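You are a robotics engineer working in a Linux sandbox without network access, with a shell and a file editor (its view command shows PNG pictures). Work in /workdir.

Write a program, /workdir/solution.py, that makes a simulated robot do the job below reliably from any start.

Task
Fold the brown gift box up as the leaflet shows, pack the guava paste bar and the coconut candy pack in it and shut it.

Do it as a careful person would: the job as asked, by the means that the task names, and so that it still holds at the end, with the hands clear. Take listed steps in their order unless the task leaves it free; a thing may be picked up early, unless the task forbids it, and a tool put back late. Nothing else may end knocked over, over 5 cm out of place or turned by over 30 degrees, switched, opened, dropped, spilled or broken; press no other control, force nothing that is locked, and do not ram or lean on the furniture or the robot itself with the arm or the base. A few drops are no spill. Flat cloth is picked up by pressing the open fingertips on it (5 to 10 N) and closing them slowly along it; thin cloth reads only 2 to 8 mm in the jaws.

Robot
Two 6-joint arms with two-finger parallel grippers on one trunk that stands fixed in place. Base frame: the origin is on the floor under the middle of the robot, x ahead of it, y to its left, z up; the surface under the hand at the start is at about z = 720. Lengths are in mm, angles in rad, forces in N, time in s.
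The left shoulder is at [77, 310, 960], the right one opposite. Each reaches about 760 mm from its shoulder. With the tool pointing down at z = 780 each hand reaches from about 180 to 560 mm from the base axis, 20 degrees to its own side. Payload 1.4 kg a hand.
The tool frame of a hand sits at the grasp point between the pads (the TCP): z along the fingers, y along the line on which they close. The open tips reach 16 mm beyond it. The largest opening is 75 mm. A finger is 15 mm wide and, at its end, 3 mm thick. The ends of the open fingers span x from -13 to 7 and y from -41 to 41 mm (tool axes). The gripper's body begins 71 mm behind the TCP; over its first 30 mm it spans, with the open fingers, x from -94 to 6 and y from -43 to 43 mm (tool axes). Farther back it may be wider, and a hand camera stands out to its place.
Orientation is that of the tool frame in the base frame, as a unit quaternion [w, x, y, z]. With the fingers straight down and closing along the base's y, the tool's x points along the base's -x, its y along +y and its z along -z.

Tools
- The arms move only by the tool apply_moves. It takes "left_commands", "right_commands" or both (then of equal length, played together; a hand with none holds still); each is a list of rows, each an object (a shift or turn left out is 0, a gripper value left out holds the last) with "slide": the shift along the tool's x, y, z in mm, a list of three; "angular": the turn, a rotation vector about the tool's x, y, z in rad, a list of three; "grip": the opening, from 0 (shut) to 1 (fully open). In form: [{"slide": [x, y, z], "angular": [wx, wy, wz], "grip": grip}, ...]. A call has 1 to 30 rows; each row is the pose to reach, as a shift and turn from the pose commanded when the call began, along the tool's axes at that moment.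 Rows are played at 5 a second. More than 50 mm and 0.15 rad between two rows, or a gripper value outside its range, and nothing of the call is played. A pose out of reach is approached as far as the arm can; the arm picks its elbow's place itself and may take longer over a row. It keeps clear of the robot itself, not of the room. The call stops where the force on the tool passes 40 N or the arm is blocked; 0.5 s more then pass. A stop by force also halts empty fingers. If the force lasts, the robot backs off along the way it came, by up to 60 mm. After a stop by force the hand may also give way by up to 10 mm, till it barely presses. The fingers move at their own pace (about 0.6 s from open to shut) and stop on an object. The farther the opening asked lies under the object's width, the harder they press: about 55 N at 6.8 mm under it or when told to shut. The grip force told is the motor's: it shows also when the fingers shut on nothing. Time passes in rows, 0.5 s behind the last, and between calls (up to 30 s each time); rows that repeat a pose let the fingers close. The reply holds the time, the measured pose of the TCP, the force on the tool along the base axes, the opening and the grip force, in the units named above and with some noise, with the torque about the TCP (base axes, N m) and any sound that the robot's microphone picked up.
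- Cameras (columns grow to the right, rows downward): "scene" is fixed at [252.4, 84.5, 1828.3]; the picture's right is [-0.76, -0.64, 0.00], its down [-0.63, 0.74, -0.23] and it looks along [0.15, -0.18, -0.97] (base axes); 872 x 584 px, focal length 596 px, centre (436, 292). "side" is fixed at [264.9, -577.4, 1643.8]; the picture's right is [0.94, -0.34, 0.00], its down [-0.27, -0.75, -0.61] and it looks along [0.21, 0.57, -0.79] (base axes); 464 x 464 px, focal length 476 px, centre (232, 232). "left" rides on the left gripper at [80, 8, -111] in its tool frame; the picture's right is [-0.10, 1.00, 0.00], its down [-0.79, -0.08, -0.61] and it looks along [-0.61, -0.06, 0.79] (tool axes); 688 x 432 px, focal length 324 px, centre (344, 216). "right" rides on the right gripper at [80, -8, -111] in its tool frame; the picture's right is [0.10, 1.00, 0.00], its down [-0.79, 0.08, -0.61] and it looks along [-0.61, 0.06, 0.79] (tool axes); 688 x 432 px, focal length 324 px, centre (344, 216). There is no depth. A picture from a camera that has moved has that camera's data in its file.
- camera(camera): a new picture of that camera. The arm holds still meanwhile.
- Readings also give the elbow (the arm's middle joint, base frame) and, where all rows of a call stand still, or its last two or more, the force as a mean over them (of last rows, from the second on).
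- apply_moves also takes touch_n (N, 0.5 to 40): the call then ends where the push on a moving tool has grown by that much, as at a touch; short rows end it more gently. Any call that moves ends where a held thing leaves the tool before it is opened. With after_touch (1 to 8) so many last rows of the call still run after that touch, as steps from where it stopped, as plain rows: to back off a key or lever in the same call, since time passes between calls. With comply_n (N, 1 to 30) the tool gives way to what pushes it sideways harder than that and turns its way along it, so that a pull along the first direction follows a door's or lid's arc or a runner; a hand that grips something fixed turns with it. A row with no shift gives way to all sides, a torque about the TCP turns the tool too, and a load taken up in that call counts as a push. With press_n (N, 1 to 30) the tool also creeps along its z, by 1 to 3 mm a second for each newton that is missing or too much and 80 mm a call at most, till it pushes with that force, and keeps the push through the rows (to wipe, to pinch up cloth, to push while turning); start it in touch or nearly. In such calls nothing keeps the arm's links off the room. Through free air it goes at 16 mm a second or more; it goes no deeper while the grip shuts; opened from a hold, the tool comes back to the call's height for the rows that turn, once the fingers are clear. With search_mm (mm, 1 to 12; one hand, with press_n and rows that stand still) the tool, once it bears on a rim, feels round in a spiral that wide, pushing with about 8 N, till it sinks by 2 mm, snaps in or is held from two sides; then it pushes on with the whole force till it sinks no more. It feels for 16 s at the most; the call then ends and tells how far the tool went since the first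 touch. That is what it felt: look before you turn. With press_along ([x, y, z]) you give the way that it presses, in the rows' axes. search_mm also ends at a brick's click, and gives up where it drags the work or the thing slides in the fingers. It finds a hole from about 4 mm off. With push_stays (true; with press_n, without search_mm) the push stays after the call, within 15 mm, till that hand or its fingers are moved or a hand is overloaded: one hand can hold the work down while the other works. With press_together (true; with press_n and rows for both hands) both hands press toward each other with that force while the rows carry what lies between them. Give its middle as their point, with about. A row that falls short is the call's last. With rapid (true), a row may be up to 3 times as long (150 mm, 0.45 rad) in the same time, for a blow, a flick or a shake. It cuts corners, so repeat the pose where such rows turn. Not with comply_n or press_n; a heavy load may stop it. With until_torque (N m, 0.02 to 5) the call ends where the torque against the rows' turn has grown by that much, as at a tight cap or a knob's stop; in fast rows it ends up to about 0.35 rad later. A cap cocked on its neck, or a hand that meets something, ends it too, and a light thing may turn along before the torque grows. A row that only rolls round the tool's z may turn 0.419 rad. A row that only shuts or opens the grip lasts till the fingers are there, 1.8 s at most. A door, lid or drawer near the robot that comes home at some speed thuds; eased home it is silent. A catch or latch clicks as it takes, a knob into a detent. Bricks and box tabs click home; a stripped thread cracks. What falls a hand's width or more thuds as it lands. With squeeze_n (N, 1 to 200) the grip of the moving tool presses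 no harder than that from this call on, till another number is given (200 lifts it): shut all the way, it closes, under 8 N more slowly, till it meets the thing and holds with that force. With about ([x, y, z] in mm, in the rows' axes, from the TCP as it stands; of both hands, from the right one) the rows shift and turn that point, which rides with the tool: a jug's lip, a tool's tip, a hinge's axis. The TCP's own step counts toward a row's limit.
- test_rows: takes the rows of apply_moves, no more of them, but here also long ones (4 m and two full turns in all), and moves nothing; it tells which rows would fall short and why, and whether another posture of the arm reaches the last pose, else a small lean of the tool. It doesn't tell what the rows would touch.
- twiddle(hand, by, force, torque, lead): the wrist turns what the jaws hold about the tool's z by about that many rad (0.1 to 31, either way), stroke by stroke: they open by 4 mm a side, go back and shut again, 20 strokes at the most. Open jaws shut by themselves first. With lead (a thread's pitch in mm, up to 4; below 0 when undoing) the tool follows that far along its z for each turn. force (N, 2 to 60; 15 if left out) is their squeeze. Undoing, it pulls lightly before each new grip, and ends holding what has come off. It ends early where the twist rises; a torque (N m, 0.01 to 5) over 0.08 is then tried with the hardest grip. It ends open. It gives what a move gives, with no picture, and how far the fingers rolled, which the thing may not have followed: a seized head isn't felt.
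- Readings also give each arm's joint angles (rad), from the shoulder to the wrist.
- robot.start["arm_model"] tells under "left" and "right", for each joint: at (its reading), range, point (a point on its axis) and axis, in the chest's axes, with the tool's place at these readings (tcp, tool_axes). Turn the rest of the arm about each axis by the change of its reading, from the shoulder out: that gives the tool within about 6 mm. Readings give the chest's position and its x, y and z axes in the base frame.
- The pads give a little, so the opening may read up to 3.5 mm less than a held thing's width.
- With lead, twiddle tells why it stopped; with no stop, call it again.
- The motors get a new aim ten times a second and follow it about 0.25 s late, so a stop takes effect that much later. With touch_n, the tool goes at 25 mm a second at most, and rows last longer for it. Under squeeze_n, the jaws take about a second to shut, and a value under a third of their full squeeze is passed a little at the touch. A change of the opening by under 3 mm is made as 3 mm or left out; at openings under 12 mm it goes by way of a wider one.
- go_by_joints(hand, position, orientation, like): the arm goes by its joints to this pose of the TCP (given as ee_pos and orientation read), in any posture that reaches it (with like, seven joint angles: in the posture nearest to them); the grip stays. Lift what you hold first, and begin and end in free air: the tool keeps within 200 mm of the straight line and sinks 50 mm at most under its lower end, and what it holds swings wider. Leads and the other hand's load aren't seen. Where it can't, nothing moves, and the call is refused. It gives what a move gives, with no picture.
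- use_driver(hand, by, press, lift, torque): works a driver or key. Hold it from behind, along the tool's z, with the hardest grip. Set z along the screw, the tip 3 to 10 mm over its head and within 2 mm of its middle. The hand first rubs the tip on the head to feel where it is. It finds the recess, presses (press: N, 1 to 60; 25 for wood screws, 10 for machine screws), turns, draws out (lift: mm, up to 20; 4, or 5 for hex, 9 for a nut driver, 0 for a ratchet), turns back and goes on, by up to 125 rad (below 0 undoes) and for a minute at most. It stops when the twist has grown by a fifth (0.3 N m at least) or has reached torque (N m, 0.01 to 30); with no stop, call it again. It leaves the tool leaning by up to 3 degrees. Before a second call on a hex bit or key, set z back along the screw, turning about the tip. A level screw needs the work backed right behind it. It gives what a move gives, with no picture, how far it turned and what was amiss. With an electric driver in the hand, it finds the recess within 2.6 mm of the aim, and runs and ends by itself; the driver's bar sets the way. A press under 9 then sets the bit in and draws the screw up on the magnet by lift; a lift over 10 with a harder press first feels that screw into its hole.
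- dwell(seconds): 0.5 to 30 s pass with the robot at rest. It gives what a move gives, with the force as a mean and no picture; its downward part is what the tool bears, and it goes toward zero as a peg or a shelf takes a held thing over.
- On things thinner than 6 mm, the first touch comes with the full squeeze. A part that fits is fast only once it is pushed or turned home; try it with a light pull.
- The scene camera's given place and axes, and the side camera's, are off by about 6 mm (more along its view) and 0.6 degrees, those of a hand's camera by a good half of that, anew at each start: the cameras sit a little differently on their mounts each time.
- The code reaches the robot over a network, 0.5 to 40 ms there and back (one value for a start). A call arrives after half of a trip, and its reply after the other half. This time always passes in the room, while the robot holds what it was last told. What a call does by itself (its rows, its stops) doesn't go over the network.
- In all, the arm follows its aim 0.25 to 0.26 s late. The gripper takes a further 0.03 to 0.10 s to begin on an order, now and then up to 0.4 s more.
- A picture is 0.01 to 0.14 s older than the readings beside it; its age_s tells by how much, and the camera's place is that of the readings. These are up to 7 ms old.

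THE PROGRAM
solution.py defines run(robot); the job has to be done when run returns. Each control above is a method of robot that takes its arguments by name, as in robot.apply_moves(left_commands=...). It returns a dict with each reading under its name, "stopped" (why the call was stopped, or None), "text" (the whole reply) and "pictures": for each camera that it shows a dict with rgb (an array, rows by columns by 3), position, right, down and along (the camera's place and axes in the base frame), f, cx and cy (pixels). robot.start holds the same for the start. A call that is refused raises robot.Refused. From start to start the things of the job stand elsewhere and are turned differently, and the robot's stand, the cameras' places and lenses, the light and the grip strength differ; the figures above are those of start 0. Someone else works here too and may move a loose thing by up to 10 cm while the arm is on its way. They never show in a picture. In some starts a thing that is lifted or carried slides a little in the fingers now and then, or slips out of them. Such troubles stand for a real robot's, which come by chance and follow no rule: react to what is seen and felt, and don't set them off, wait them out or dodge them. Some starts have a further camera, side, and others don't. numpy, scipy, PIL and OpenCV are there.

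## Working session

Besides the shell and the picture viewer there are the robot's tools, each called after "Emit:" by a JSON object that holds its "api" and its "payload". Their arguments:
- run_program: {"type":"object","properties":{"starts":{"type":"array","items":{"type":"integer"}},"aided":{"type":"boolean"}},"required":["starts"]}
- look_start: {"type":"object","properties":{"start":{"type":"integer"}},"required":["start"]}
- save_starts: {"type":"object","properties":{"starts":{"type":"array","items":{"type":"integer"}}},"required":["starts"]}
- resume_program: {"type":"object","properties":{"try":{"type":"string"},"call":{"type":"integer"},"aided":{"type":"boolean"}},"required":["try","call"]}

Start 0 reads:
time: 0.0
left_ee_pos: [271.9, 452.6, 1009.3]
left_orientation: [0.0, -0.002, 1.0, 0.005]
left_ft_force: [-0.2, 0.0, -0.1]
left_moment: [0.01, 0.0, -0.04]
left_width: 74.9
left_grasp_force: 0.1
left_joint angles: [-0.531, 0.098, 0.0, 1.606, 1.431, 1.581, -0.529]
left_elbow: [98.9, 322.9, 1223.0]
right_ee_pos: [251.9, -474.3, 1000.1]
right_orientation: [0.0, 0.0, 1.0, -0.005]
right_ft_force: [-0.1, -0.1, -0.7]
right_moment: [-0.01, 0.01, -0.01]
right_width: 74.9
right_grasp_force: 0.1
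right_joint angles: [-0.634, 0.077, 0.0, 1.667, 1.393, 1.58, -0.632]
right_elbow: [93.0, -324.1, 1223.0]
chest position: [-0.1, 0.0, 960.0]
chest axes: [[1.0, 0.0004, 0.0], [-0.0004, 1.0, 0.0], [0.0, 0.0, 1.0]]
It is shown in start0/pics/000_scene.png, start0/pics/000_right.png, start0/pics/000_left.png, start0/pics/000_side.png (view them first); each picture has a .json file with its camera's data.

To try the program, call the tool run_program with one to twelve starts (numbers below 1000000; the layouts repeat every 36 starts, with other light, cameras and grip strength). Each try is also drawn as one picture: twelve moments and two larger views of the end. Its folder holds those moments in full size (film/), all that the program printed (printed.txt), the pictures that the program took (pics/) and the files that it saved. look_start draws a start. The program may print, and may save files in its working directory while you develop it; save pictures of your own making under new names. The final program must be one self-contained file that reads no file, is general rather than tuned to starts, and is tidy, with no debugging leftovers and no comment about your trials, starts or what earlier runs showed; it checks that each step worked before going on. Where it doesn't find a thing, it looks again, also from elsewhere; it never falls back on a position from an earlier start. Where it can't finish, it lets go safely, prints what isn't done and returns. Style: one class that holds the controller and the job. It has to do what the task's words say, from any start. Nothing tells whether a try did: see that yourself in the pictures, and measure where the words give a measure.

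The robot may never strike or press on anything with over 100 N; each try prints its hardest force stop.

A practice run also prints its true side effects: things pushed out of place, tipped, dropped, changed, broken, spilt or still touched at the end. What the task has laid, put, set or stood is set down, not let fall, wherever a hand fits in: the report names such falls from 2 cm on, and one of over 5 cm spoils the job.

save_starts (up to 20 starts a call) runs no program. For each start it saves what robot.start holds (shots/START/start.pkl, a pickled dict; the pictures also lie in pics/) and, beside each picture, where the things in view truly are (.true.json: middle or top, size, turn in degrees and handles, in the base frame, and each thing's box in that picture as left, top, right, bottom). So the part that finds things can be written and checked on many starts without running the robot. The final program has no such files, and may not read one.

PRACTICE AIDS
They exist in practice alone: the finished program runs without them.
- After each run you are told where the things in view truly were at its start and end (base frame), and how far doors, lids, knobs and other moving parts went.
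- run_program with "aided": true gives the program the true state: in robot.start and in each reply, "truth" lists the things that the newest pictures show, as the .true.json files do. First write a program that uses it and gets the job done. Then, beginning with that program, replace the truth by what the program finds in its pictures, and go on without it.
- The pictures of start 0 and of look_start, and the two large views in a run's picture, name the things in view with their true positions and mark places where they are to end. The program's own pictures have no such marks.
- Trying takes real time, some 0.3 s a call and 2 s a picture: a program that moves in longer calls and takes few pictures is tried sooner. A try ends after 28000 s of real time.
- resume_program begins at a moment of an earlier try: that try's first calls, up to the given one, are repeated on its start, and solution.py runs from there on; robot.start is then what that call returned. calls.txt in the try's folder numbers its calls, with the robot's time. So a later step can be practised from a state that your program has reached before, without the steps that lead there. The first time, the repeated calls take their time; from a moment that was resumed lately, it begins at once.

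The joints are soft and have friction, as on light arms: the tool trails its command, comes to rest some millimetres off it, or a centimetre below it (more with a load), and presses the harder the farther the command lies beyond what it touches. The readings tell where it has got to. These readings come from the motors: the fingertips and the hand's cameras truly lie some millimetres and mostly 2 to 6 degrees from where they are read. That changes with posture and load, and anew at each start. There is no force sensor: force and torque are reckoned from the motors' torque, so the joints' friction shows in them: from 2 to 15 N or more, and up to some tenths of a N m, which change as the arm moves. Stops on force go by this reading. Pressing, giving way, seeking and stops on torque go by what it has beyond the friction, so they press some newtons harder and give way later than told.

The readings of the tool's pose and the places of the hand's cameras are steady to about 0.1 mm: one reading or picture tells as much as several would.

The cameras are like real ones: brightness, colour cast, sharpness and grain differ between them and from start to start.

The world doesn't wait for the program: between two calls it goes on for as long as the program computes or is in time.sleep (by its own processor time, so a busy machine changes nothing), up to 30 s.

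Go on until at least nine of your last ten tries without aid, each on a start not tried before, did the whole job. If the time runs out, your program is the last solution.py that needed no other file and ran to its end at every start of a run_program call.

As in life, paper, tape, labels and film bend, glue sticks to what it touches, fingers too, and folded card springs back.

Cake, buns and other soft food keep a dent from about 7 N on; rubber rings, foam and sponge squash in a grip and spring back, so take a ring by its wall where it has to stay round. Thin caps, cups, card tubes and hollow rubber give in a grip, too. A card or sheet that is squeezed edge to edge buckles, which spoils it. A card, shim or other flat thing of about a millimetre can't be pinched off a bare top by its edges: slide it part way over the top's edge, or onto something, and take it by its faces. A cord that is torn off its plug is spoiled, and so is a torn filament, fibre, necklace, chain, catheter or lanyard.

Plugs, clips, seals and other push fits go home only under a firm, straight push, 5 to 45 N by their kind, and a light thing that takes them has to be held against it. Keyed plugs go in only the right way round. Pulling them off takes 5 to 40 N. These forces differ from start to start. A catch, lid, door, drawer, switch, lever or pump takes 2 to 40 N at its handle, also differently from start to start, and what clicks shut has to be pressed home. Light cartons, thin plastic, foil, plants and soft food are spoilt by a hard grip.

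```bash
cd /workdir; ls -laR . | head -60; cat start0/pics/*.json; nproc; free -g; python3 -V
```

```text
.:
total 16
drwxr-xr-x  4 agent agent 4096 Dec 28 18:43 .
drwxr-xr-x 22 root  root  4096 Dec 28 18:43 ..
drwxr-xr-x  2 agent agent 4096 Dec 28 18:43 pics
drwxr-xr-x  3 agent agent 4096 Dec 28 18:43 start0

./pics:
total 8
drwxr-xr-x 2 agent agent 4096 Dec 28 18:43 .
drwxr-xr-x 4 agent agent 4096 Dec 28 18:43 ..

./start0:
total 12
drwxr-xr-x 3 agent agent 4096 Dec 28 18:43 .
drwxr-xr-x 4 agent agent 4096 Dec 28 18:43 ..
drwxr-xr-x 2 agent agent 4096 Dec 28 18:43 pics

./start0/pics:
total 1916
drwxr-xr-x 2 agent agent   4096 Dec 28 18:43 .
drwxr-xr-x 3 agent agent   4096 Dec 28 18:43 ..
-rw-r--r-- 1 agent agent    196 Jan  1  1970 000_left.json
-rw-r--r-- 1 agent agent 436645 Jan  1  1970 000_left.png
-rw-r--r-- 1 agent agent    197 Jan  1  1970 000_right.json
-rw-r--r-- 1 agent agent 319427 Jan  1  1970 000_right.png
-rw-r--r-- 1 agent agent    196 Jan  1  1970 000_scene.json
-rw-r--r-- 1 agent agent 827120 Jan  1  1970 000_scene.png
-rw-r--r-- 1 agent agent    194 Jan  1  1970 000_side.json
-rw-r--r-- 1 agent agent 348763 Jan  1  1970 000_side.png
{"position": [192.1, 458.6, 1119.9], "right": [0.0942, 0.9955, 0.0116], "down": [0.7869, -0.0815, 0.6117], "along": [0.6099, -0.0485, -0.791], "f": 324.4, "cx": 344.0, "cy": 216.0, "age_s": 0.029}{"position": [171.0, -481.9, 1110.3], "right": [-0.0976, 0.9952, -0.0098], "down": [0.7863, 0.0833, 0.6122], "along": [0.6101, 0.0521, -0.7906], "f": 324.4, "cx": 344.0, "cy": 216.0, "age_s": 0.04}{"position": [252.4, 84.5, 1828.3], "right": [-0.7648, -0.6443, 0.0], "down": [-0.6269, 0.7441, -0.2312], "along": [0.1489, -0.1768, -0.9729], "f": 595.7, "cx": 436.0, "cy": 292.0, "age_s": 0.087}{"position": [264.9, -577.4, 1643.8], "right":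 [0.9411, -0.338, 0.0], "down": [-0.2683, -0.7471, -0.6081], "along": [0.2056, 0.5723, -0.7939], "f": 476.5, "cx": 232.0, "cy": 232.0, "age_s": 0.1}2
               total        used        free      shared  buff/cache   available
Mem:               3           0           3           0           0           3
Swap:              0           0           0
Python 3.13.15
```

View /workdir/start0/pics/000_scene.png

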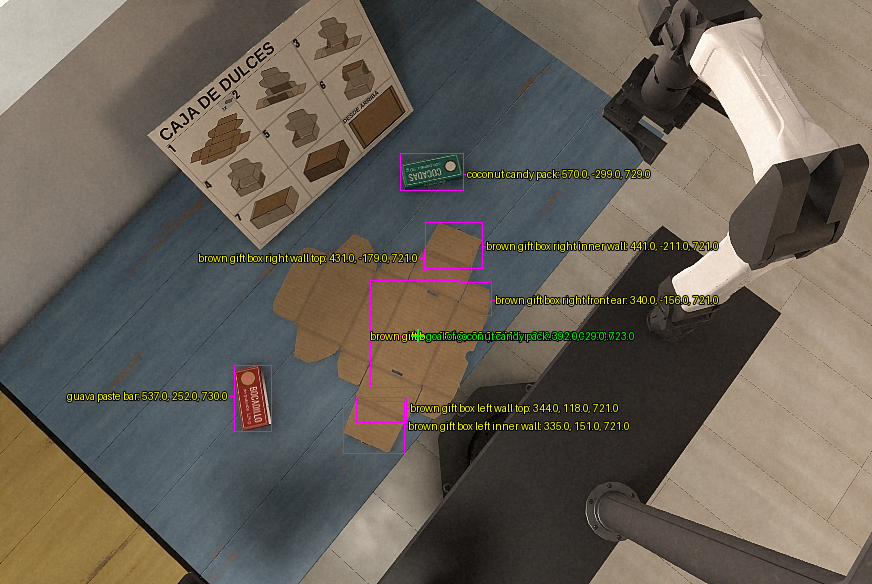

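View /workdir/start0/pics/000_right.png

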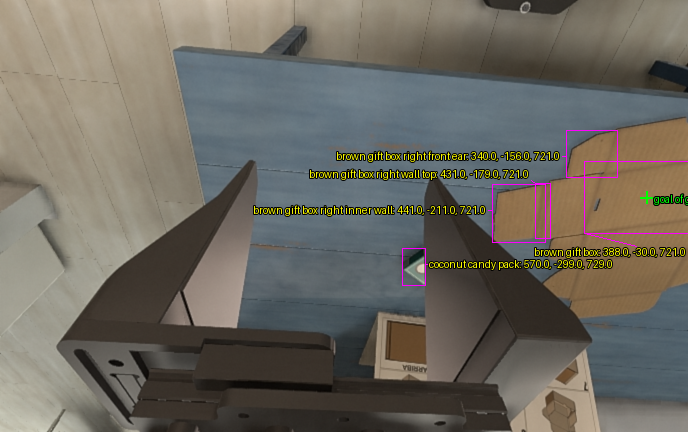

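View /workdir/start0/pics/000_left.png

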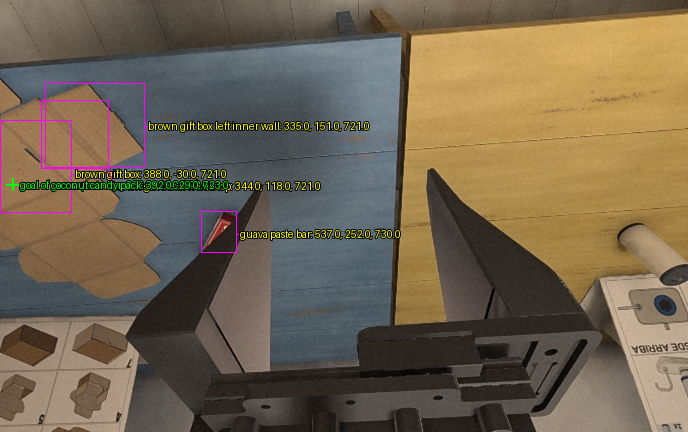

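View /workdir/start0/pics/000_side.png

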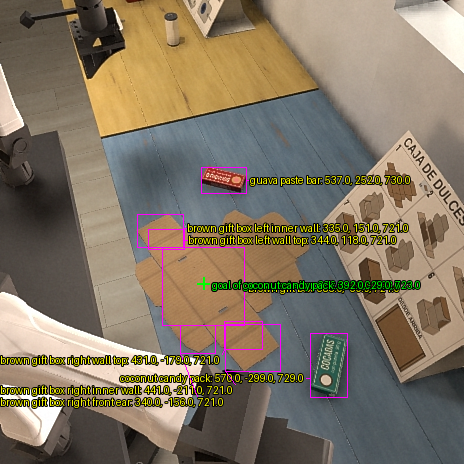

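Emit:
{"api": "save_starts", "payload": {"starts": [0,1,2,3,4,5,6,7,8,9,10,11,12,13,14,15,16,17,18,19]}}

```text
shots/0: start.pkl, pics/000_scene.true.json, pics/000_right.true.json, pics/000_left.true.json, pics/000_side.true.json
shots/1: start.pkl, pics/000_scene.true.json, pics/000_right.true.json, pics/000_left.true.json, pics/000_side.true.json
shots/2: start.pkl, pics/000_scene.true.json, pics/000_right.true.json, pics/000_left.true.json, pics/000_side.true.json
shots/3: start.pkl, pics/000_scene.true.json, pics/000_right.true.json, pics/000_left.true.json, pics/000_side.true.json
shots/4: start.pkl, pics/000_scene.true.json, pics/000_right.true.json, pics/000_left.true.json, pics/000_side.true.json
shots/5: start.pkl, pics/000_scene.true.json, pics/000_right.true.json, pics/000_left.true.json, pics/000_side.true.json
shots/6: start.pkl, pics/000_scene.true.json, pics/000_right.true.json, pics/000_left.true.json, pics/000_side.true.json
shots/7: start.pkl, pics/000_scene.true.json, pics/000_right.true.json, pics/000_left.true.json, pics/000_side.true.json
shots/8: start.pkl, pics/000_scene.true.json, pics/000_right.true.json, pics/000_left.true.json, pics/000_side.true.json
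shots/9: start.pkl, pics/000_scene.true.json, pics/000_right.true.json, pics/000_left.true.json, pics/000_side.true.json
shots/10: start.pkl, pics/000_scene.true.json, pics/000_right.true.json, pics/000_left.true.json, pics/000_side.true.json
shots/11: start.pkl, pics/000_scene.true.json, pics/000_right.true.json, pics/000_left.true.json, pics/000_side.true.json
shots/12: start.pkl, pics/000_scene.true.json, pics/000_right.true.json, pics/000_left.true.json, pics/000_side.true.json
shots/13: start.pkl, pics/000_scene.true.json, pics/000_right.true.json, pics/000_left.true.json, pics/000_side.true.json
shots/14: start.pkl, pics/000_scene.true.json, pics/000_right.true.json, pics/000_left.true.json, pics/000_side.true.json
shots/15: start.pkl, pics/000_scene.true.json, pics/000_right.true.json, pics/000_left.true.json, pics/000_side.true.json
shots/16: start.pkl, pics/000_scene.true.json, pics/000_right.true.json, pics/000_left.true.json, pics/000_side.true.json
shots/17: start.pkl, pics/000_scene.true.json, pics/000_right.true.json, pics/000_left.true.json, pics/000_side.true.json
shots/18: start.pkl, pics/000_scene.true.json, pics/000_right.true.json, pics/000_left.true.json, pics/000_side.true.json
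shots/19: start.pkl, pics/000_scene.true.json, pics/000_right.true.json, pics/000_left.true.json, pics/000_side.true.json
```

Emit:
{"api": "save_starts", "payload": {"starts": [20,21,22,23,24,25,26,27,28,29,30,31,32,33,34,35]}}

```text
shots/20: start.pkl, pics/000_scene.true.json, pics/000_right.true.json, pics/000_left.true.json, pics/000_side.true.json
shots/21: start.pkl, pics/000_scene.true.json, pics/000_right.true.json, pics/000_left.true.json, pics/000_side.true.json
shots/22: start.pkl, pics/000_scene.true.json, pics/000_right.true.json, pics/000_left.true.json, pics/000_side.true.json
shots/23: start.pkl, pics/000_scene.true.json, pics/000_right.true.json, pics/000_left.true.json, pics/000_side.true.json
shots/24: start.pkl, pics/000_scene.true.json, pics/000_right.true.json, pics/000_left.true.json, pics/000_side.true.json
shots/25: start.pkl, pics/000_scene.true.json, pics/000_right.true.json, pics/000_left.true.json, pics/000_side.true.json
shots/26: start.pkl, pics/000_scene.true.json, pics/000_right.true.json, pics/000_left.true.json, pics/000_side.true.json
shots/27: start.pkl, pics/000_scene.true.json, pics/000_right.true.json, pics/000_left.true.json, pics/000_side.true.json
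shots/28: start.pkl, pics/000_scene.true.json, pics/000_right.true.json, pics/000_left.true.json, pics/000_side.true.json
shots/29: start.pkl, pics/000_scene.true.json, pics/000_right.true.json, pics/000_left.true.json, pics/000_side.true.json
shots/30: start.pkl, pics/000_scene.true.json, pics/000_right.true.json, pics/000_left.true.json, pics/000_side.true.json
shots/31: start.pkl, pics/000_scene.true.json, pics/000_right.true.json, pics/000_left.true.json, pics/000_side.true.json
shots/32: start.pkl, pics/000_scene.true.json, pics/000_right.true.json, pics/000_left.true.json, pics/000_side.true.json
shots/33: start.pkl, pics/000_scene.true.json, pics/000_right.true.json, pics/000_left.true.json, pics/000_side.true.json
shots/34: start.pkl, pics/000_scene.true.json, pics/000_right.true.json, pics/000_left.true.json, pics/000_side.true.json
shots/35: start.pkl, pics/000_scene.true.json, pics/000_right.true.json, pics/000_left.true.json, pics/000_side.true.json
```

```bash
cd /workdir; ls shots/0 shots/0/pics; cat shots/0/pics/000_scene.true.json; echo; python3 -c "
import pickle
d=pickle.load(open('shots/0/start.pkl','rb'))
for k,v in d.items():
    if k=='pictures':
        for c,p in v.items(): print(c,{a:(b.shape if a=='rgb' else b) for a,b in p.items()})
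    else: print(k,':',v)
"; pip list 2>/dev/null
```

```text
shots/0:
pics
start.pkl

shots/0/pics:
000_left.json
000_left.png
000_left.true.json
000_right.json
000_right.png
000_right.true.json
000_scene.json
000_scene.png
000_scene.true.json
000_side.json
000_side.png
000_side.true.json
{"time_s": 0.0, "things": [{"name": "brown gift box", "centre": [388.0, -30.0, 721.0], "size": [176.0, 103.0, 3.0], "yaw": -74.0, "tilt": 0, "foot_top_z": [720.0, 723.0], "box": [370, 280, 459, 387]}, {"name": "guava paste bar", "centre": [537.0, 252.0, 730.0], "size": [110.0, 48.0, 20.0], "yaw": 142.0, "tilt": 0, "foot_top_z": [720.0, 740.0], "box": [234, 365, 271, 431]}, {"name": "brown gift box inside", "top": [392.0, -29.0, 723.0], "size": [132.0, 76.0], "yaw": -74.0}, {"name": "coconut candy pack", "centre": [570.0, -299.0, 729.0], "size": [118.0, 50.0, 18.0], "yaw": 52.0, "tilt": 0, "foot_top_z": [720.0, 738.0], "box": [400, 153, 463, 190]}, {"name": "brown gift box left inner wall", "centre": [335.0, 151.0, 721.0], "handles": [[328.0, 173.0, 721.0]], "moves": "turns", "axis": [0.96, 0.28, 0.0], "pivot": [343.0, 121.0, 721.0], "now": -0.0, "shut_open": [90.0, 0.0], "box": [343, 401, 404, 453]}, {"name": "brown gift box right inner wall", "centre": [441.0, -211.0, 721.0], "handles": [[447.0, -234.0, 721.0]], "moves": "turns", "axis": [-0.96, -0.28, 0.0], "pivot": [432.0, -182.0, 721.0], "now": -0.0, "shut_open": [90.0, 0.0], "box": [425, 222, 482, 268]}, {"name": "brown gift box right front ear", "centre": [340.0, -156.0, 721.0], "handles": [[348.0, -171.0, 721.0]], "moves": "turns", "axis": [-0.96, -0.28, 0.0], "pivot": [331.0, -135.0, 721.0], "now": -0.0, "shut_open": [90.0, 0.0], "box": [459, 282, 491, 315]}, {"name": "brown gift box right wall top", "centre": [431.0, -179.0, 721.0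], "moves": "turns", "axis": [-0.96, -0.28, 0.0], "pivot": [430.0, -175.0, 721.0], "now": -0.0, "shut_open": [90.0, 0.0], "box": [424, 249, 471, 271]}, {"name": "brown gift box left wall top", "centre": [344.0, 118.0, 721.0], "moves": "turns", "axis": [0.96, 0.28, 0.0], "pivot": [345.0, 115.0, 721.0], "now": -0.0, "shut_open": [90.0, 0.0], "box": [356, 397, 406, 422]}]}
stopped : None
text : time: 0.0
left_ee_pos: [271.9, 452.6, 1009.3]
left_orientation: [0.0, -0.002, 1.0, 0.005]
left_ft_force: [-0.2, 0.0, -0.1]
left_moment: [0.01, 0.0, -0.04]
left_width: 74.9
left_grasp_force: 0.1
left_joint angles: [-0.531, 0.098, 0.0, 1.606, 1.431, 1.581, -0.529]
left_elbow: [98.9, 322.9, 1223.0]
right_ee_pos: [251.9, -474.3, 1000.1]
right_orientation: [0.0, 0.0, 1.0, -0.005]
right_ft_force: [-0.1, -0.1, -0.7]
right_moment: [-0.01, 0.01, -0.01]
right_width: 74.9
right_grasp_force: 0.1
right_joint angles: [-0.634, 0.077, 0.0, 1.667, 1.393, 1.58, -0.632]
right_elbow: [93.0, -324.1, 1223.0]
chest position: [-0.1, 0.0, 960.0]
chest axes: [[1.0, 0.0004, 0.0], [-0.0004, 1.0, 0.0], [0.0, 0.0, 1.0]]
time : 0.0
left_ee_pos : [271.9, 452.6, 1009.3]
left_orientation : [0.0, -0.002, 1.0, 0.005]
left_ft_force : [-0.2, 0.0, -0.1]
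left_moment : [0.01, 0.0, -0.04]
left_width : 74.9
left_grasp_force : 0.1
left_joint angles : [-0.531, 0.098, 0.0, 1.606, 1.431, 1.581, -0.529]
left_elbow : [98.9, 322.9, 1223.0]
right_ee_pos : [251.9, -474.3, 1000.1]
right_orientation : [0.0, 0.0, 1.0, -0.005]
right_ft_force : [-0.1, -0.1, -0.7]
right_moment : [-0.01, 0.01, -0.01]
right_width : 74.9
right_grasp_force : 0.1
right_joint angles : [-0.634, 0.077, 0.0, 1.667, 1.393, 1.58, -0.632]
right_elbow : [93.0, -324.1, 1223.0]
chest position : [-0.1, 0.0, 960.0]
chest axes : [[1.0, 0.0004, 0.0], [-0.0004, 1.0, 0.0], [0.0, 0.0, 1.0]]
scene {'position': array([ 252.4,   84.5, 1828.3]), 'right': array([-0.7648, -0.6443,  0.    ]), 'down': array([-0.6269,  0.7441, -0.2312]), 'along': array([ 0.1489, -0.1768, -0.9729]), 'f': 595.7, 'cx': 436.0, 'cy': 292.0, 'age_s': 0.087, 'rgb': (584, 872, 3)}
right {'position': array([ 171. , -481.9, 1110.3]), 'right': array([-0.0976,  0.9952, -0.0098]), 'down': array([0.7863, 0.0833, 0.6122]), 'along': array([ 0.6101,  0.0521, -0.7906]), 'f': 324.4, 'cx': 344.0, 'cy': 216.0, 'age_s': 0.04, 'rgb': (432, 688, 3)}
left {'position': array([ 192.1,  458.6, 1119.9]), 'right': array([0.0942, 0.9955, 0.0116]), 'down': array([ 0.7869, -0.0815,  0.6117]), 'along': array([ 0.6099, -0.0485, -0.791 ]), 'f': 324.4, 'cx': 344.0, 'cy': 216.0, 'age_s': 0.029, 'rgb': (432, 688, 3)}
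side {'position': array([ 264.9, -577.4, 1643.8]), 'right': array([ 0.9411, -0.338 ,  0.    ]), 'down': array([-0.2683, -0.7471, -0.6081]), 'along': array([ 0.2056,  0.5723, -0.7939]), 'f': 476.5, 'cx': 232.0, 'cy': 232.0, 'age_s': 0.1, 'rgb': (464, 464, 3)}
arm_model : {'left': {'at': [-0.53128, 0.09826, 0.0, 1.6064, 1.43152, 1.58057, -0.52849], 'range': [[-2.58309, 3.01942], [-1.53589, 2.05949], [0.0, 0.0], [0.03491, 3.05433], [-1.53589, 1.53589], [0.03491, 3.10669], [-2.05949, 2.05949]], 'point': [[60.0, 300.0, -40.9], [77.3, 310.1, 0.0], [77.3, 310.1, 0.0], [99.6, 323.2, 262.7], [315.8, 450.3, 289.5], [350.2, 470.5, 215.7], [316.2, 450.9, 180.2]], 'axis': [[0.0, 0.0, -1.0], [-0.5066, 0.8622, 0.0], [0.0, 0.0, 0.0], [-0.5066, 0.8622, 0.0], [-0.5066, 0.8622, 0.0], [0.8622, 0.5066, 0.0054], [0.0004, -0.0112, 0.9999]], 'slides': [False, False, False, False, False, False, False], 'tcp': [272.1, 452.3, 49.2], 'tool_axes': [[-1.0, -0.0028, 0.0003], [-0.0028, 0.9999, 0.0112], [-0.0004, 0.0112, -0.9999]]}, 'right': {'at': [-0.63303, 0.07679, 0.0, 1.66609, 1.39242, 1.57935, -0.63251], 'range': [[-2.58309, 3.01942], [-1.53589, 2.05949], [0.0, 0.0], [0.03491, 3.05433], [-1.53589, 1.53589], [0.03491, 3.10669], [-2.05949, 2.05949]], 'point': [[60.0, -300.0, -40.9], [76.1, -311.8, 0.0], [76.1, -311.8, 0.0], [92.5, -323.8, 263.2], [295.4, -472.7, 280.4], [327.6, -496.4, 206.6], [295.7, -473.4, 171.1]], 'axis': [[0.0, 0.0, 1.0], [0.5916, 0.8062, 0.0], [0.0, 0.0, 0.0], [0.5916, 0.8062, 0.0], [0.5916, 0.8062, 0.0], [-0.8062, 0.5916, -0.0063], [0.0001, -0.0106, -0.9999]], 'slides': [False, False, False, False, False, False, False], 'tcp': [251.7, -474.7, 40.1], 'tool_axes': [[-1.0, 0.0006, -0.0001], [0.0006, 0.9999, -0.0106], [0.0001, -0.0106, -0.9999]]}}
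```

```bash
cd /workdir; cat > summ.py <<'E'
import json,glob,pickle
for s in range(36):
    things={}
    for f in glob.glob(f'shots/{s}/pics/*.true.json'):
        for t in json.load(open(f))['things']: things.setdefault(t['name'],t)
    d=pickle.load(open(f'shots/{s}/start.pkl','rb'))
    print(s,list(d['pictures']), d['pictures']['scene']['position'],d['pictures']['scene']['f'], d['pictures']['scene']['rgb'].shape, d['chest position'])
    for n,t in things.items():
        if 'size' in t: print('    ',n,t.get('centre',t.get('top')),t['size'],t['yaw'])
E
python3 summ.py; python3 -c "
import numpy,scipy,cv2,PIL;print(numpy.__version__,scipy.__version__,cv2.__version__,PIL.__version__)"; python3 -c "import matplotlib" ; python3 -c "import mujoco"; which gcc g++
```

```text
0 ['scene', 'right', 'left', 'side'] [ 252.4   84.5 1828.3] 595.7 (584, 872, 3) [-0.1, 0.0, 960.0]
     brown gift box [388.0, -30.0, 721.0] [176.0, 103.0, 3.0] -74.0
     guava paste bar [537.0, 252.0, 730.0] [110.0, 48.0, 20.0] 142.0
     brown gift box inside [392.0, -29.0, 723.0] [132.0, 76.0] -74.0
     coconut candy pack [570.0, -299.0, 729.0] [118.0, 50.0, 18.0] 52.0
1 ['scene', 'right', 'left', 'side'] [ 142.7    3.8 1761.4] 802.3 (584, 872, 3) [-0.1, -0.1, 960.0]
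     brown gift box [417.0, -20.0, 721.0] [176.0, 103.0, 3.0] -152.0
     guava paste bar [318.0, 289.0, 730.0] [110.0, 48.0, 20.0] -158.0
     brown gift box inside [419.0, -24.0, 723.0] [132.0, 76.0] -152.0
     coconut candy pack [332.0, -362.0, 729.0] [118.0, 50.0, 18.0] 144.0
2 ['scene', 'right', 'left', 'side'] [ 127.6  -98.8 1817.8] 679.6 (584, 872, 3) [-0.1, -0.1, 960.0]
     brown gift box [471.0, -177.0, 721.0] [176.0, 103.0, 3.0] 136.0
     guava paste bar [426.0, 210.0, 730.0] [110.0, 48.0, 20.0] 43.0
     brown gift box inside [469.0, -180.0, 723.0] [132.0, 76.0] 136.0
     coconut candy pack [481.0, -487.0, 729.0] [118.0, 50.0, 18.0] -155.0
3 ['scene', 'right', 'left', 'side'] [ 597.8  116.9 1732.8] 704.8 (584, 872, 3) [-0.0, 0.1, 960.1]
     brown gift box [431.0, -105.0, 721.0] [176.0, 103.0, 3.0] 98.0
     guava paste bar [402.0, 275.0, 730.0] [110.0, 48.0, 20.0] -21.0
     brown gift box inside [427.0, -105.0, 723.0] [132.0, 76.0] 98.0
     coconut candy pack [406.0, -370.0, 729.0] [118.0, 50.0, 18.0] 132.0
4 ['scene', 'right', 'left', 'side'] [ 336.8   -4.9 1786.8] 633.1 (584, 872, 3) [0.1, 0.0, 960.0]
     brown gift box [318.0, 41.0, 721.0] [176.0, 103.0, 3.0] -109.0
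     guava paste bar [569.0, 322.0, 730.0] [110.0, 48.0, 20.0] -133.0
     brown gift box inside [322.0, 39.0, 723.0] [132.0, 76.0] -109.0
     coconut candy pack [486.0, -254.0, 729.0] [118.0, 50.0, 18.0] 4.0
5 ['scene', 'right', 'left', 'side'] [ 182.   126.6 1774.8] 590.4 (584, 872, 3) [0.1, -0.0, 960.0]
     brown gift box [455.0, -69.0, 721.0] [176.0, 103.0, 3.0] 28.0
     guava paste bar [350.0, 366.0, 730.0] [110.0, 48.0, 20.0] 157.0
     brown gift box inside [453.0, -65.0, 723.0] [132.0, 76.0] 28.0
     coconut candy pack [412.0, -311.0, 729.0] [118.0, 50.0, 18.0] 100.0
6 ['scene', 'right', 'left', 'side'] [ 235.8  -52.8 1752.2] 695.0 (584, 872, 3) [0.2, 0.0, 960.1]
     brown gift box [452.0, -65.0, 721.0] [176.0, 103.0, 3.0] 60.0
     guava paste bar [503.0, 244.0, 730.0] [110.0, 48.0, 20.0] -75.0
     brown gift box inside [449.0, -63.0, 723.0] [132.0, 76.0] 60.0
     coconut candy pack [455.0, -285.0, 729.0] [118.0, 50.0, 18.0] 118.0
7 ['scene', 'right', 'left', 'side'] [ 291.9  133.6 1766.1] 647.2 (584, 872, 3) [-0.0, -0.1, 960.1]
     brown gift box [520.0, -36.0, 721.0] [176.0, 103.0, 3.0] 102.0
     guava paste bar [497.0, 243.0, 730.0] [110.0, 48.0, 20.0] 7.0
     brown gift box inside [516.0, -37.0, 723.0] [132.0, 76.0] 102.0
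     coconut candy pack [537.0, -293.0, 729.0] [118.0, 50.0, 18.0] 1.0
8 ['scene', 'right', 'left', 'side'] [ 248.3 -107.2 1696.7] 791.7 (584, 872, 3) [0.0, -0.0, 960.1]
     brown gift box [341.0, 104.0, 721.0] [176.0, 103.0, 3.0] -110.0
     guava paste bar [475.0, 416.0, 730.0] [110.0, 48.0, 20.0] -172.0
     brown gift box inside [345.0, 102.0, 723.0] [132.0, 76.0] -110.0
     coconut candy pack [473.0, -184.0, 729.0] [118.0, 50.0, 18.0] -89.0
9 ['scene', 'right', 'left', 'side'] [ 136.4  158.2 1757.4] 701.8 (584, 872, 3) [0.0, -0.1, 960.1]
     brown gift box [420.0, 13.0, 721.0] [176.0, 103.0, 3.0] -90.0
     guava paste bar [476.0, 371.0, 730.0] [110.0, 48.0, 20.0] -117.0
     brown gift box inside [424.0, 13.0, 723.0] [132.0, 76.0] -90.0
     coconut candy pack [514.0, -255.0, 729.0] [118.0, 50.0, 18.0] -34.0
10 ['scene', 'right', 'left', 'side'] [ 324.5  -28.7 1874. ] 802.3 (584, 872, 3) [0.1, 0.0, 960.1]
     brown gift box [446.0, -78.0, 721.0] [176.0, 103.0, 3.0] -106.0
     guava paste bar [681.0, 137.0, 730.0] [110.0, 48.0, 20.0] -170.0
     brown gift box inside [450.0, -79.0, 723.0] [132.0, 76.0] -106.0
     coconut candy pack [597.0, -360.0, 729.0] [118.0, 50.0, 18.0] 147.0
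11 ['scene', 'right', 'left', 'side'] [ 293.6 -102.1 1832.4] 536.6 (584, 872, 3) [-0.2, 0.0, 960.1]
     brown gift box [538.0, -18.0, 721.0] [176.0, 103.0, 3.0] 112.0
     guava paste bar [601.0, 280.0, 730.0] [110.0, 48.0, 20.0] -177.0
     brown gift box inside [534.0, -20.0, 723.0] [132.0, 76.0] 112.0
     coconut candy pack [459.0, -357.0, 729.0] [118.0, 50.0, 18.0] -118.0
12 ['scene', 'right', 'left', 'side'] [ 252.6 -153.8 1829.2] 736.0 (584, 872, 3) [0.2, 0.1, 959.9]
     brown gift box [411.0, -109.0, 721.0] [176.0, 103.0, 3.0] -58.0
     guava paste bar [376.0, 254.0, 730.0] [110.0, 48.0, 20.0] -146.0
     brown gift box inside [415.0, -107.0, 723.0] [132.0, 76.0] -58.0
     coconut candy pack [384.0, -468.0, 729.0] [118.0, 50.0, 18.0] 151.0
13 ['scene', 'right', 'left', 'side'] [ 366.8  -71.3 1859.9] 605.5 (584, 872, 3) [-0.0, -0.1, 960.0]
     brown gift box [460.0, -82.0, 721.0] [176.0, 103.0, 3.0] -102.0
     guava paste bar [586.0, 258.0, 730.0] [110.0, 48.0, 20.0] 75.0
     brown gift box inside [464.0, -83.0, 723.0] [132.0, 76.0] -102.0
     coconut candy pack [532.0, -399.0, 729.0] [118.0, 50.0, 18.0] -174.0
14 ['scene', 'right', 'left', 'side'] [ 270.8 -368.6 1806.9] 608.0 (584, 872, 3) [-0.2, -0.1, 960.0]
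     brown gift box [491.0, -11.0, 721.0] [176.0, 103.0, 3.0] 86.0
     guava paste bar [557.0, 351.0, 730.0] [110.0, 48.0, 20.0] 137.0
     brown gift box inside [487.0, -11.0, 723.0] [132.0, 76.0] 86.0
     coconut candy pack [457.0, -265.0, 729.0] [118.0, 50.0, 18.0] -21.0
15 ['scene', 'right', 'left', 'side'] [ 244.6 -106.4 1814.7] 554.6 (584, 872, 3) [-0.0, -0.2, 960.0]
     brown gift box [361.0, -76.0, 721.0] [176.0, 103.0, 3.0] -96.0
     guava paste bar [310.0, 324.0, 730.0] [110.0, 48.0, 20.0] -55.0
     brown gift box inside [365.0, -77.0, 723.0] [132.0, 76.0] -96.0
     coconut candy pack [317.0, -425.0, 729.0] [118.0, 50.0, 18.0] -29.0
16 ['scene', 'right', 'left', 'side'] [ 457.5  -78.  1768. ] 604.0 (584, 872, 3) [0.1, -0.1, 959.9]
     brown gift box [438.0, -108.0, 721.0] [176.0, 103.0, 3.0] 117.0
     guava paste bar [298.0, 153.0, 730.0] [110.0, 48.0, 20.0] -145.0
     brown gift box inside [435.0, -110.0, 723.0] [132.0, 76.0] 117.0
     coconut candy pack [382.0, -383.0, 729.0] [118.0, 50.0, 18.0] -144.0
17 ['scene', 'right', 'left', 'side'] [ 252.6 -135.6 1813.6] 497.2 (584, 872, 3) [-0.1, 0.2, 960.0]
     brown gift box [448.0, 0.0, 721.0] [176.0, 103.0, 3.0] 0.0
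     guava paste bar [489.0, 355.0, 730.0] [110.0, 48.0, 20.0] 16.0
     brown gift box inside [448.0, 4.0, 723.0] [132.0, 76.0] 0.0
     coconut candy pack [376.0, -320.0, 729.0] [118.0, 50.0, 18.0] 54.0
18 ['scene', 'right', 'left', 'side'] [ 304.8  -84.4 1891.1] 752.5 (584, 872, 3) [0.1, 0.1, 960.0]
     brown gift box [539.0, -194.0, 721.0] [176.0, 103.0, 3.0] 50.0
     guava paste bar [598.0, 166.0, 730.0] [110.0, 48.0, 20.0] -112.0
     brown gift box inside [535.0, -191.0, 723.0] [132.0, 76.0] 50.0
     coconut candy pack [572.0, -413.0, 729.0] [118.0, 50.0, 18.0] -52.0
19 ['scene', 'right', 'left', 'side'] [ 163.6   -1.9 1836.8] 624.1 (584, 872, 3) [-0.1, 0.1, 960.0]
     brown gift box [337.0, 17.0, 721.0] [176.0, 103.0, 3.0] -71.0
     guava paste bar [584.0, 294.0, 730.0] [110.0, 48.0, 20.0] 7.0
     brown gift box inside [341.0, 19.0, 723.0] [132.0, 76.0] -71.0
     coconut candy pack [570.0, -366.0, 729.0] [118.0, 50.0, 18.0] -40.0
20 ['scene', 'right', 'left', 'side'] [  89.5  -77.3 1668.7] 582.2 (584, 872, 3) [0.0, 0.2, 960.0]
     brown gift box [288.0, -16.0, 721.0] [176.0, 103.0, 3.0] -101.0
     guava paste bar [381.0, 323.0, 730.0] [110.0, 48.0, 20.0] -3.0
     brown gift box inside [292.0, -16.0, 723.0] [132.0, 76.0] -101.0
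     coconut candy pack [345.0, -253.0, 729.0] [118.0, 50.0, 18.0] -159.0
21 ['scene', 'right', 'left', 'side'] [ 184.1  -82.4 1809.8] 579.9 (584, 872, 3) [-0.1, -0.0, 959.9]
     brown gift box [387.0, 41.0, 721.0] [176.0, 103.0, 3.0] -41.0
     guava paste bar [318.0, 367.0, 730.0] [110.0, 48.0, 20.0] -14.0
     brown gift box inside [389.0, 44.0, 723.0] [132.0, 76.0] -41.0
     coconut candy pack [508.0, -234.0, 729.0] [118.0, 50.0, 18.0] 44.0
22 ['scene', 'right', 'left', 'side'] [ 339.  -172.7 1757.9] 644.3 (584, 872, 3) [0.2, -0.0, 959.9]
     brown gift box [533.0, -57.0, 721.0] [176.0, 103.0, 3.0] 128.0
     guava paste bar [433.0, 207.0, 730.0] [110.0, 48.0, 20.0] 117.0
     brown gift box inside [530.0, -59.0, 723.0] [132.0, 76.0] 128.0
     coconut candy pack [408.0, -343.0, 729.0] [118.0, 50.0, 18.0] -72.0
23 ['scene', 'right', 'left', 'side'] [4.9220e+02 9.0000e-01 1.7982e+03] 483.7 (584, 872, 3) [-0.2, 0.1, 960.2]
     brown gift box [385.0, -27.0, 721.0] [176.0, 103.0, 3.0] -86.0
     guava paste bar [491.0, 277.0, 730.0] [110.0, 48.0, 20.0] -20.0
     brown gift box inside [389.0, -26.0, 723.0] [132.0, 76.0] -86.0
     coconut candy pack [396.0, -377.0, 729.0] [118.0, 50.0, 18.0] 73.0
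24 ['scene', 'right', 'left', 'side'] [ 700.4  -55.7 1720.8] 660.7 (584, 872, 3) [0.1, 0.0, 959.9]
     brown gift box [352.0, -17.0, 721.0] [176.0, 103.0, 3.0] -141.0
     guava paste bar [338.0, 247.0, 730.0] [110.0, 48.0, 20.0] -106.0
     brown gift box inside [355.0, -20.0, 723.0] [132.0, 76.0] -141.0
     coconut candy pack [378.0, -389.0, 729.0] [118.0, 50.0, 18.0] -44.0
25 ['scene', 'right', 'left', 'side'] [  50.9  -67.8 2168.8] 802.3 (584, 872, 3) [0.0, -0.1, 960.1]
     brown gift box [421.0, -197.0, 721.0] [176.0, 103.0, 3.0] 120.0
     guava paste bar [535.0, 126.0, 730.0] [110.0, 48.0, 20.0] 67.0
     brown gift box inside [417.0, -199.0, 723.0] [132.0, 76.0] 120.0
     coconut candy pack [489.0, -486.0, 729.0] [118.0, 50.0, 18.0] 16.0
26 ['scene', 'right', 'left', 'side'] [ 278.3  141.3 1793.9] 573.1 (584, 872, 3) [0.1, 0.2, 959.9]
     brown gift box [545.0, 3.0, 721.0] [176.0, 103.0, 3.0] 73.0
     guava paste bar [579.0, 349.0, 730.0] [110.0, 48.0, 20.0] 37.0
     brown gift box inside [542.0, 4.0, 723.0] [132.0, 76.0] 73.0
     coconut candy pack [471.0, -385.0, 729.0] [118.0, 50.0, 18.0] -156.0
27 ['scene', 'right', 'left', 'side'] [  -7.6  -55.2 2101. ] 802.3 (584, 872, 3) [-0.0, -0.1, 959.9]
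     brown gift box [358.0, -39.0, 721.0] [176.0, 103.0, 3.0] 38.0
     guava paste bar [426.0, 424.0, 730.0] [110.0, 48.0, 20.0] -109.0
     brown gift box inside [355.0, -36.0, 723.0] [132.0, 76.0] 38.0
     coconut candy pack [409.0, -345.0, 729.0] [118.0, 50.0, 18.0] -13.0
28 ['scene', 'right', 'left', 'side'] [ 541.3  200.9 1747.1] 608.4 (584, 872, 3) [-0.0, -0.0, 960.1]
     brown gift box [463.0, 10.0, 721.0] [176.0, 103.0, 3.0] 78.0
     guava paste bar [444.0, 401.0, 730.0] [110.0, 48.0, 20.0] -108.0
     brown gift box inside [459.0, 11.0, 723.0] [132.0, 76.0] 78.0
     coconut candy pack [532.0, -215.0, 729.0] [118.0, 50.0, 18.0] -13.0
29 ['scene', 'right', 'left', 'side'] [ 434.6 -344.6 2125.2] 733.0 (584, 872, 3) [-0.1, 0.0, 960.1]
     brown gift box [357.0, -162.0, 721.0] [176.0, 103.0, 3.0] -92.0
     guava paste bar [321.0, 199.0, 730.0] [110.0, 48.0, 20.0] 20.0
     brown gift box inside [361.0, -162.0, 723.0] [132.0, 76.0] -92.0
     coconut candy pack [339.0, -466.0, 729.0] [118.0, 50.0, 18.0] -54.0
30 ['scene', 'right', 'left', 'side'] [ 518.5 -204.1 2167.3] 800.4 (584, 872, 3) [0.1, 0.0, 960.1]
     brown gift box [365.0, -94.0, 721.0] [176.0, 103.0, 3.0] -67.0
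     guava paste bar [328.0, 270.0, 730.0] [110.0, 48.0, 20.0] -51.0
     brown gift box inside [369.0, -92.0, 723.0] [132.0, 76.0] -67.0
     coconut candy pack [525.0, -447.0, 729.0] [118.0, 50.0, 18.0] 151.0
31 ['scene', 'right', 'left', 'side'] [  -2.8   72.2 2115.7] 802.3 (584, 872, 3) [-0.0, 0.0, 960.1]
     brown gift box [432.0, -43.0, 721.0] [176.0, 103.0, 3.0] -100.0
     guava paste bar [550.0, 283.0, 730.0] [110.0, 48.0, 20.0] -66.0
     brown gift box inside [436.0, -44.0, 723.0] [132.0, 76.0] -100.0
     coconut candy pack [650.0, -350.0, 729.0] [118.0, 50.0, 18.0] 155.0
32 ['scene', 'right', 'left', 'side'] [ 754.2  201.7 1702.6] 612.3 (584, 872, 3) [0.0, 0.0, 959.9]
     brown gift box [454.0, -9.0, 721.0] [176.0, 103.0, 3.0] -23.0
     guava paste bar [423.0, 292.0, 730.0] [110.0, 48.0, 20.0] 35.0
     brown gift box inside [455.0, -5.0, 723.0] [132.0, 76.0] -23.0
     coconut candy pack [525.0, -262.0, 729.0] [118.0, 50.0, 18.0] -137.0
33 ['scene', 'right', 'left', 'side'] [ 214.9  -76.  1789.8] 667.3 (584, 872, 3) [0.1, -0.1, 959.8]
     brown gift box [360.0, -46.0, 721.0] [176.0, 103.0, 3.0] -75.0
     guava paste bar [521.0, 303.0, 730.0] [110.0, 48.0, 20.0] 166.0
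     brown gift box inside [364.0, -45.0, 723.0] [132.0, 76.0] -75.0
     coconut candy pack [523.0, -254.0, 729.0] [118.0, 50.0, 18.0] -89.0
34 ['scene', 'right', 'left', 'side'] [  84.5 -153.5 1777.9] 802.3 (584, 872, 3) [-0.3, -0.1, 960.0]
     brown gift box [499.0, -71.0, 721.0] [176.0, 103.0, 3.0] 99.0
     guava paste bar [328.0, 238.0, 730.0] [110.0, 48.0, 20.0] -61.0
     brown gift box inside [495.0, -71.0, 723.0] [132.0, 76.0] 99.0
     coconut candy pack [406.0, -385.0, 729.0] [118.0, 50.0, 18.0] 86.0
35 ['scene', 'right', 'left', 'side'] [ 305.3 -210.  1859.5] 561.8 (584, 872, 3) [0.0, -0.0, 960.0]
     brown gift box [529.0, -171.0, 721.0] [176.0, 103.0, 3.0] 49.0
     guava paste bar [601.0, 213.0, 730.0] [110.0, 48.0, 20.0] 62.0
     brown gift box inside [526.0, -168.0, 723.0] [132.0, 76.0] 49.0
     coconut candy pack [479.0, -393.0, 729.0] [118.0, 50.0, 18.0] 9.0
2.3.5 1.16.1 4.12.0 12.3.0Traceback (most recent call last):
  File "<string>", line 1, in <module>
    import matplotlib
ModuleNotFoundError: No module named 'matplotlib'
which: no gcc in (/usr/local/sbin:/usr/local/bin:/usr/sbin:/usr/bin:/sbin:/bin)
which: no g++ in (/usr/local/sbin:/usr/local/bin:/usr/sbin:/usr/bin:/sbin:/bin)
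```

```bash
cd /workdir; mkdir -p v; python3 -c "
import pickle,numpy as np
from PIL import Image
for k in range(3):
    W=Image.new('RGB',(4*436,3*292))
    for i in range(12):
        d=pickle.load(open(f'shots/{k*12+i}/start.pkl','rb'))
        W.paste(Image.fromarray(d['pictures']['scene']['rgb']).resize((436,292),Image.LANCZOS),(i%4*436,i//4*292))
    W.save(f'v/ov{k}.png')
d=pickle.load(open(f'shots/0/start.pkl','rb'))
im=Image.fromarray(d['pictures']['scene']['rgb']).crop((130,0,430,260)).rotate(-38,Image.BICUBIC,expand=True)
im.resize((im.width*3,im.height*3),Image.LANCZOS).save('v/leaf.png')
"
```

```text
(no output)
```

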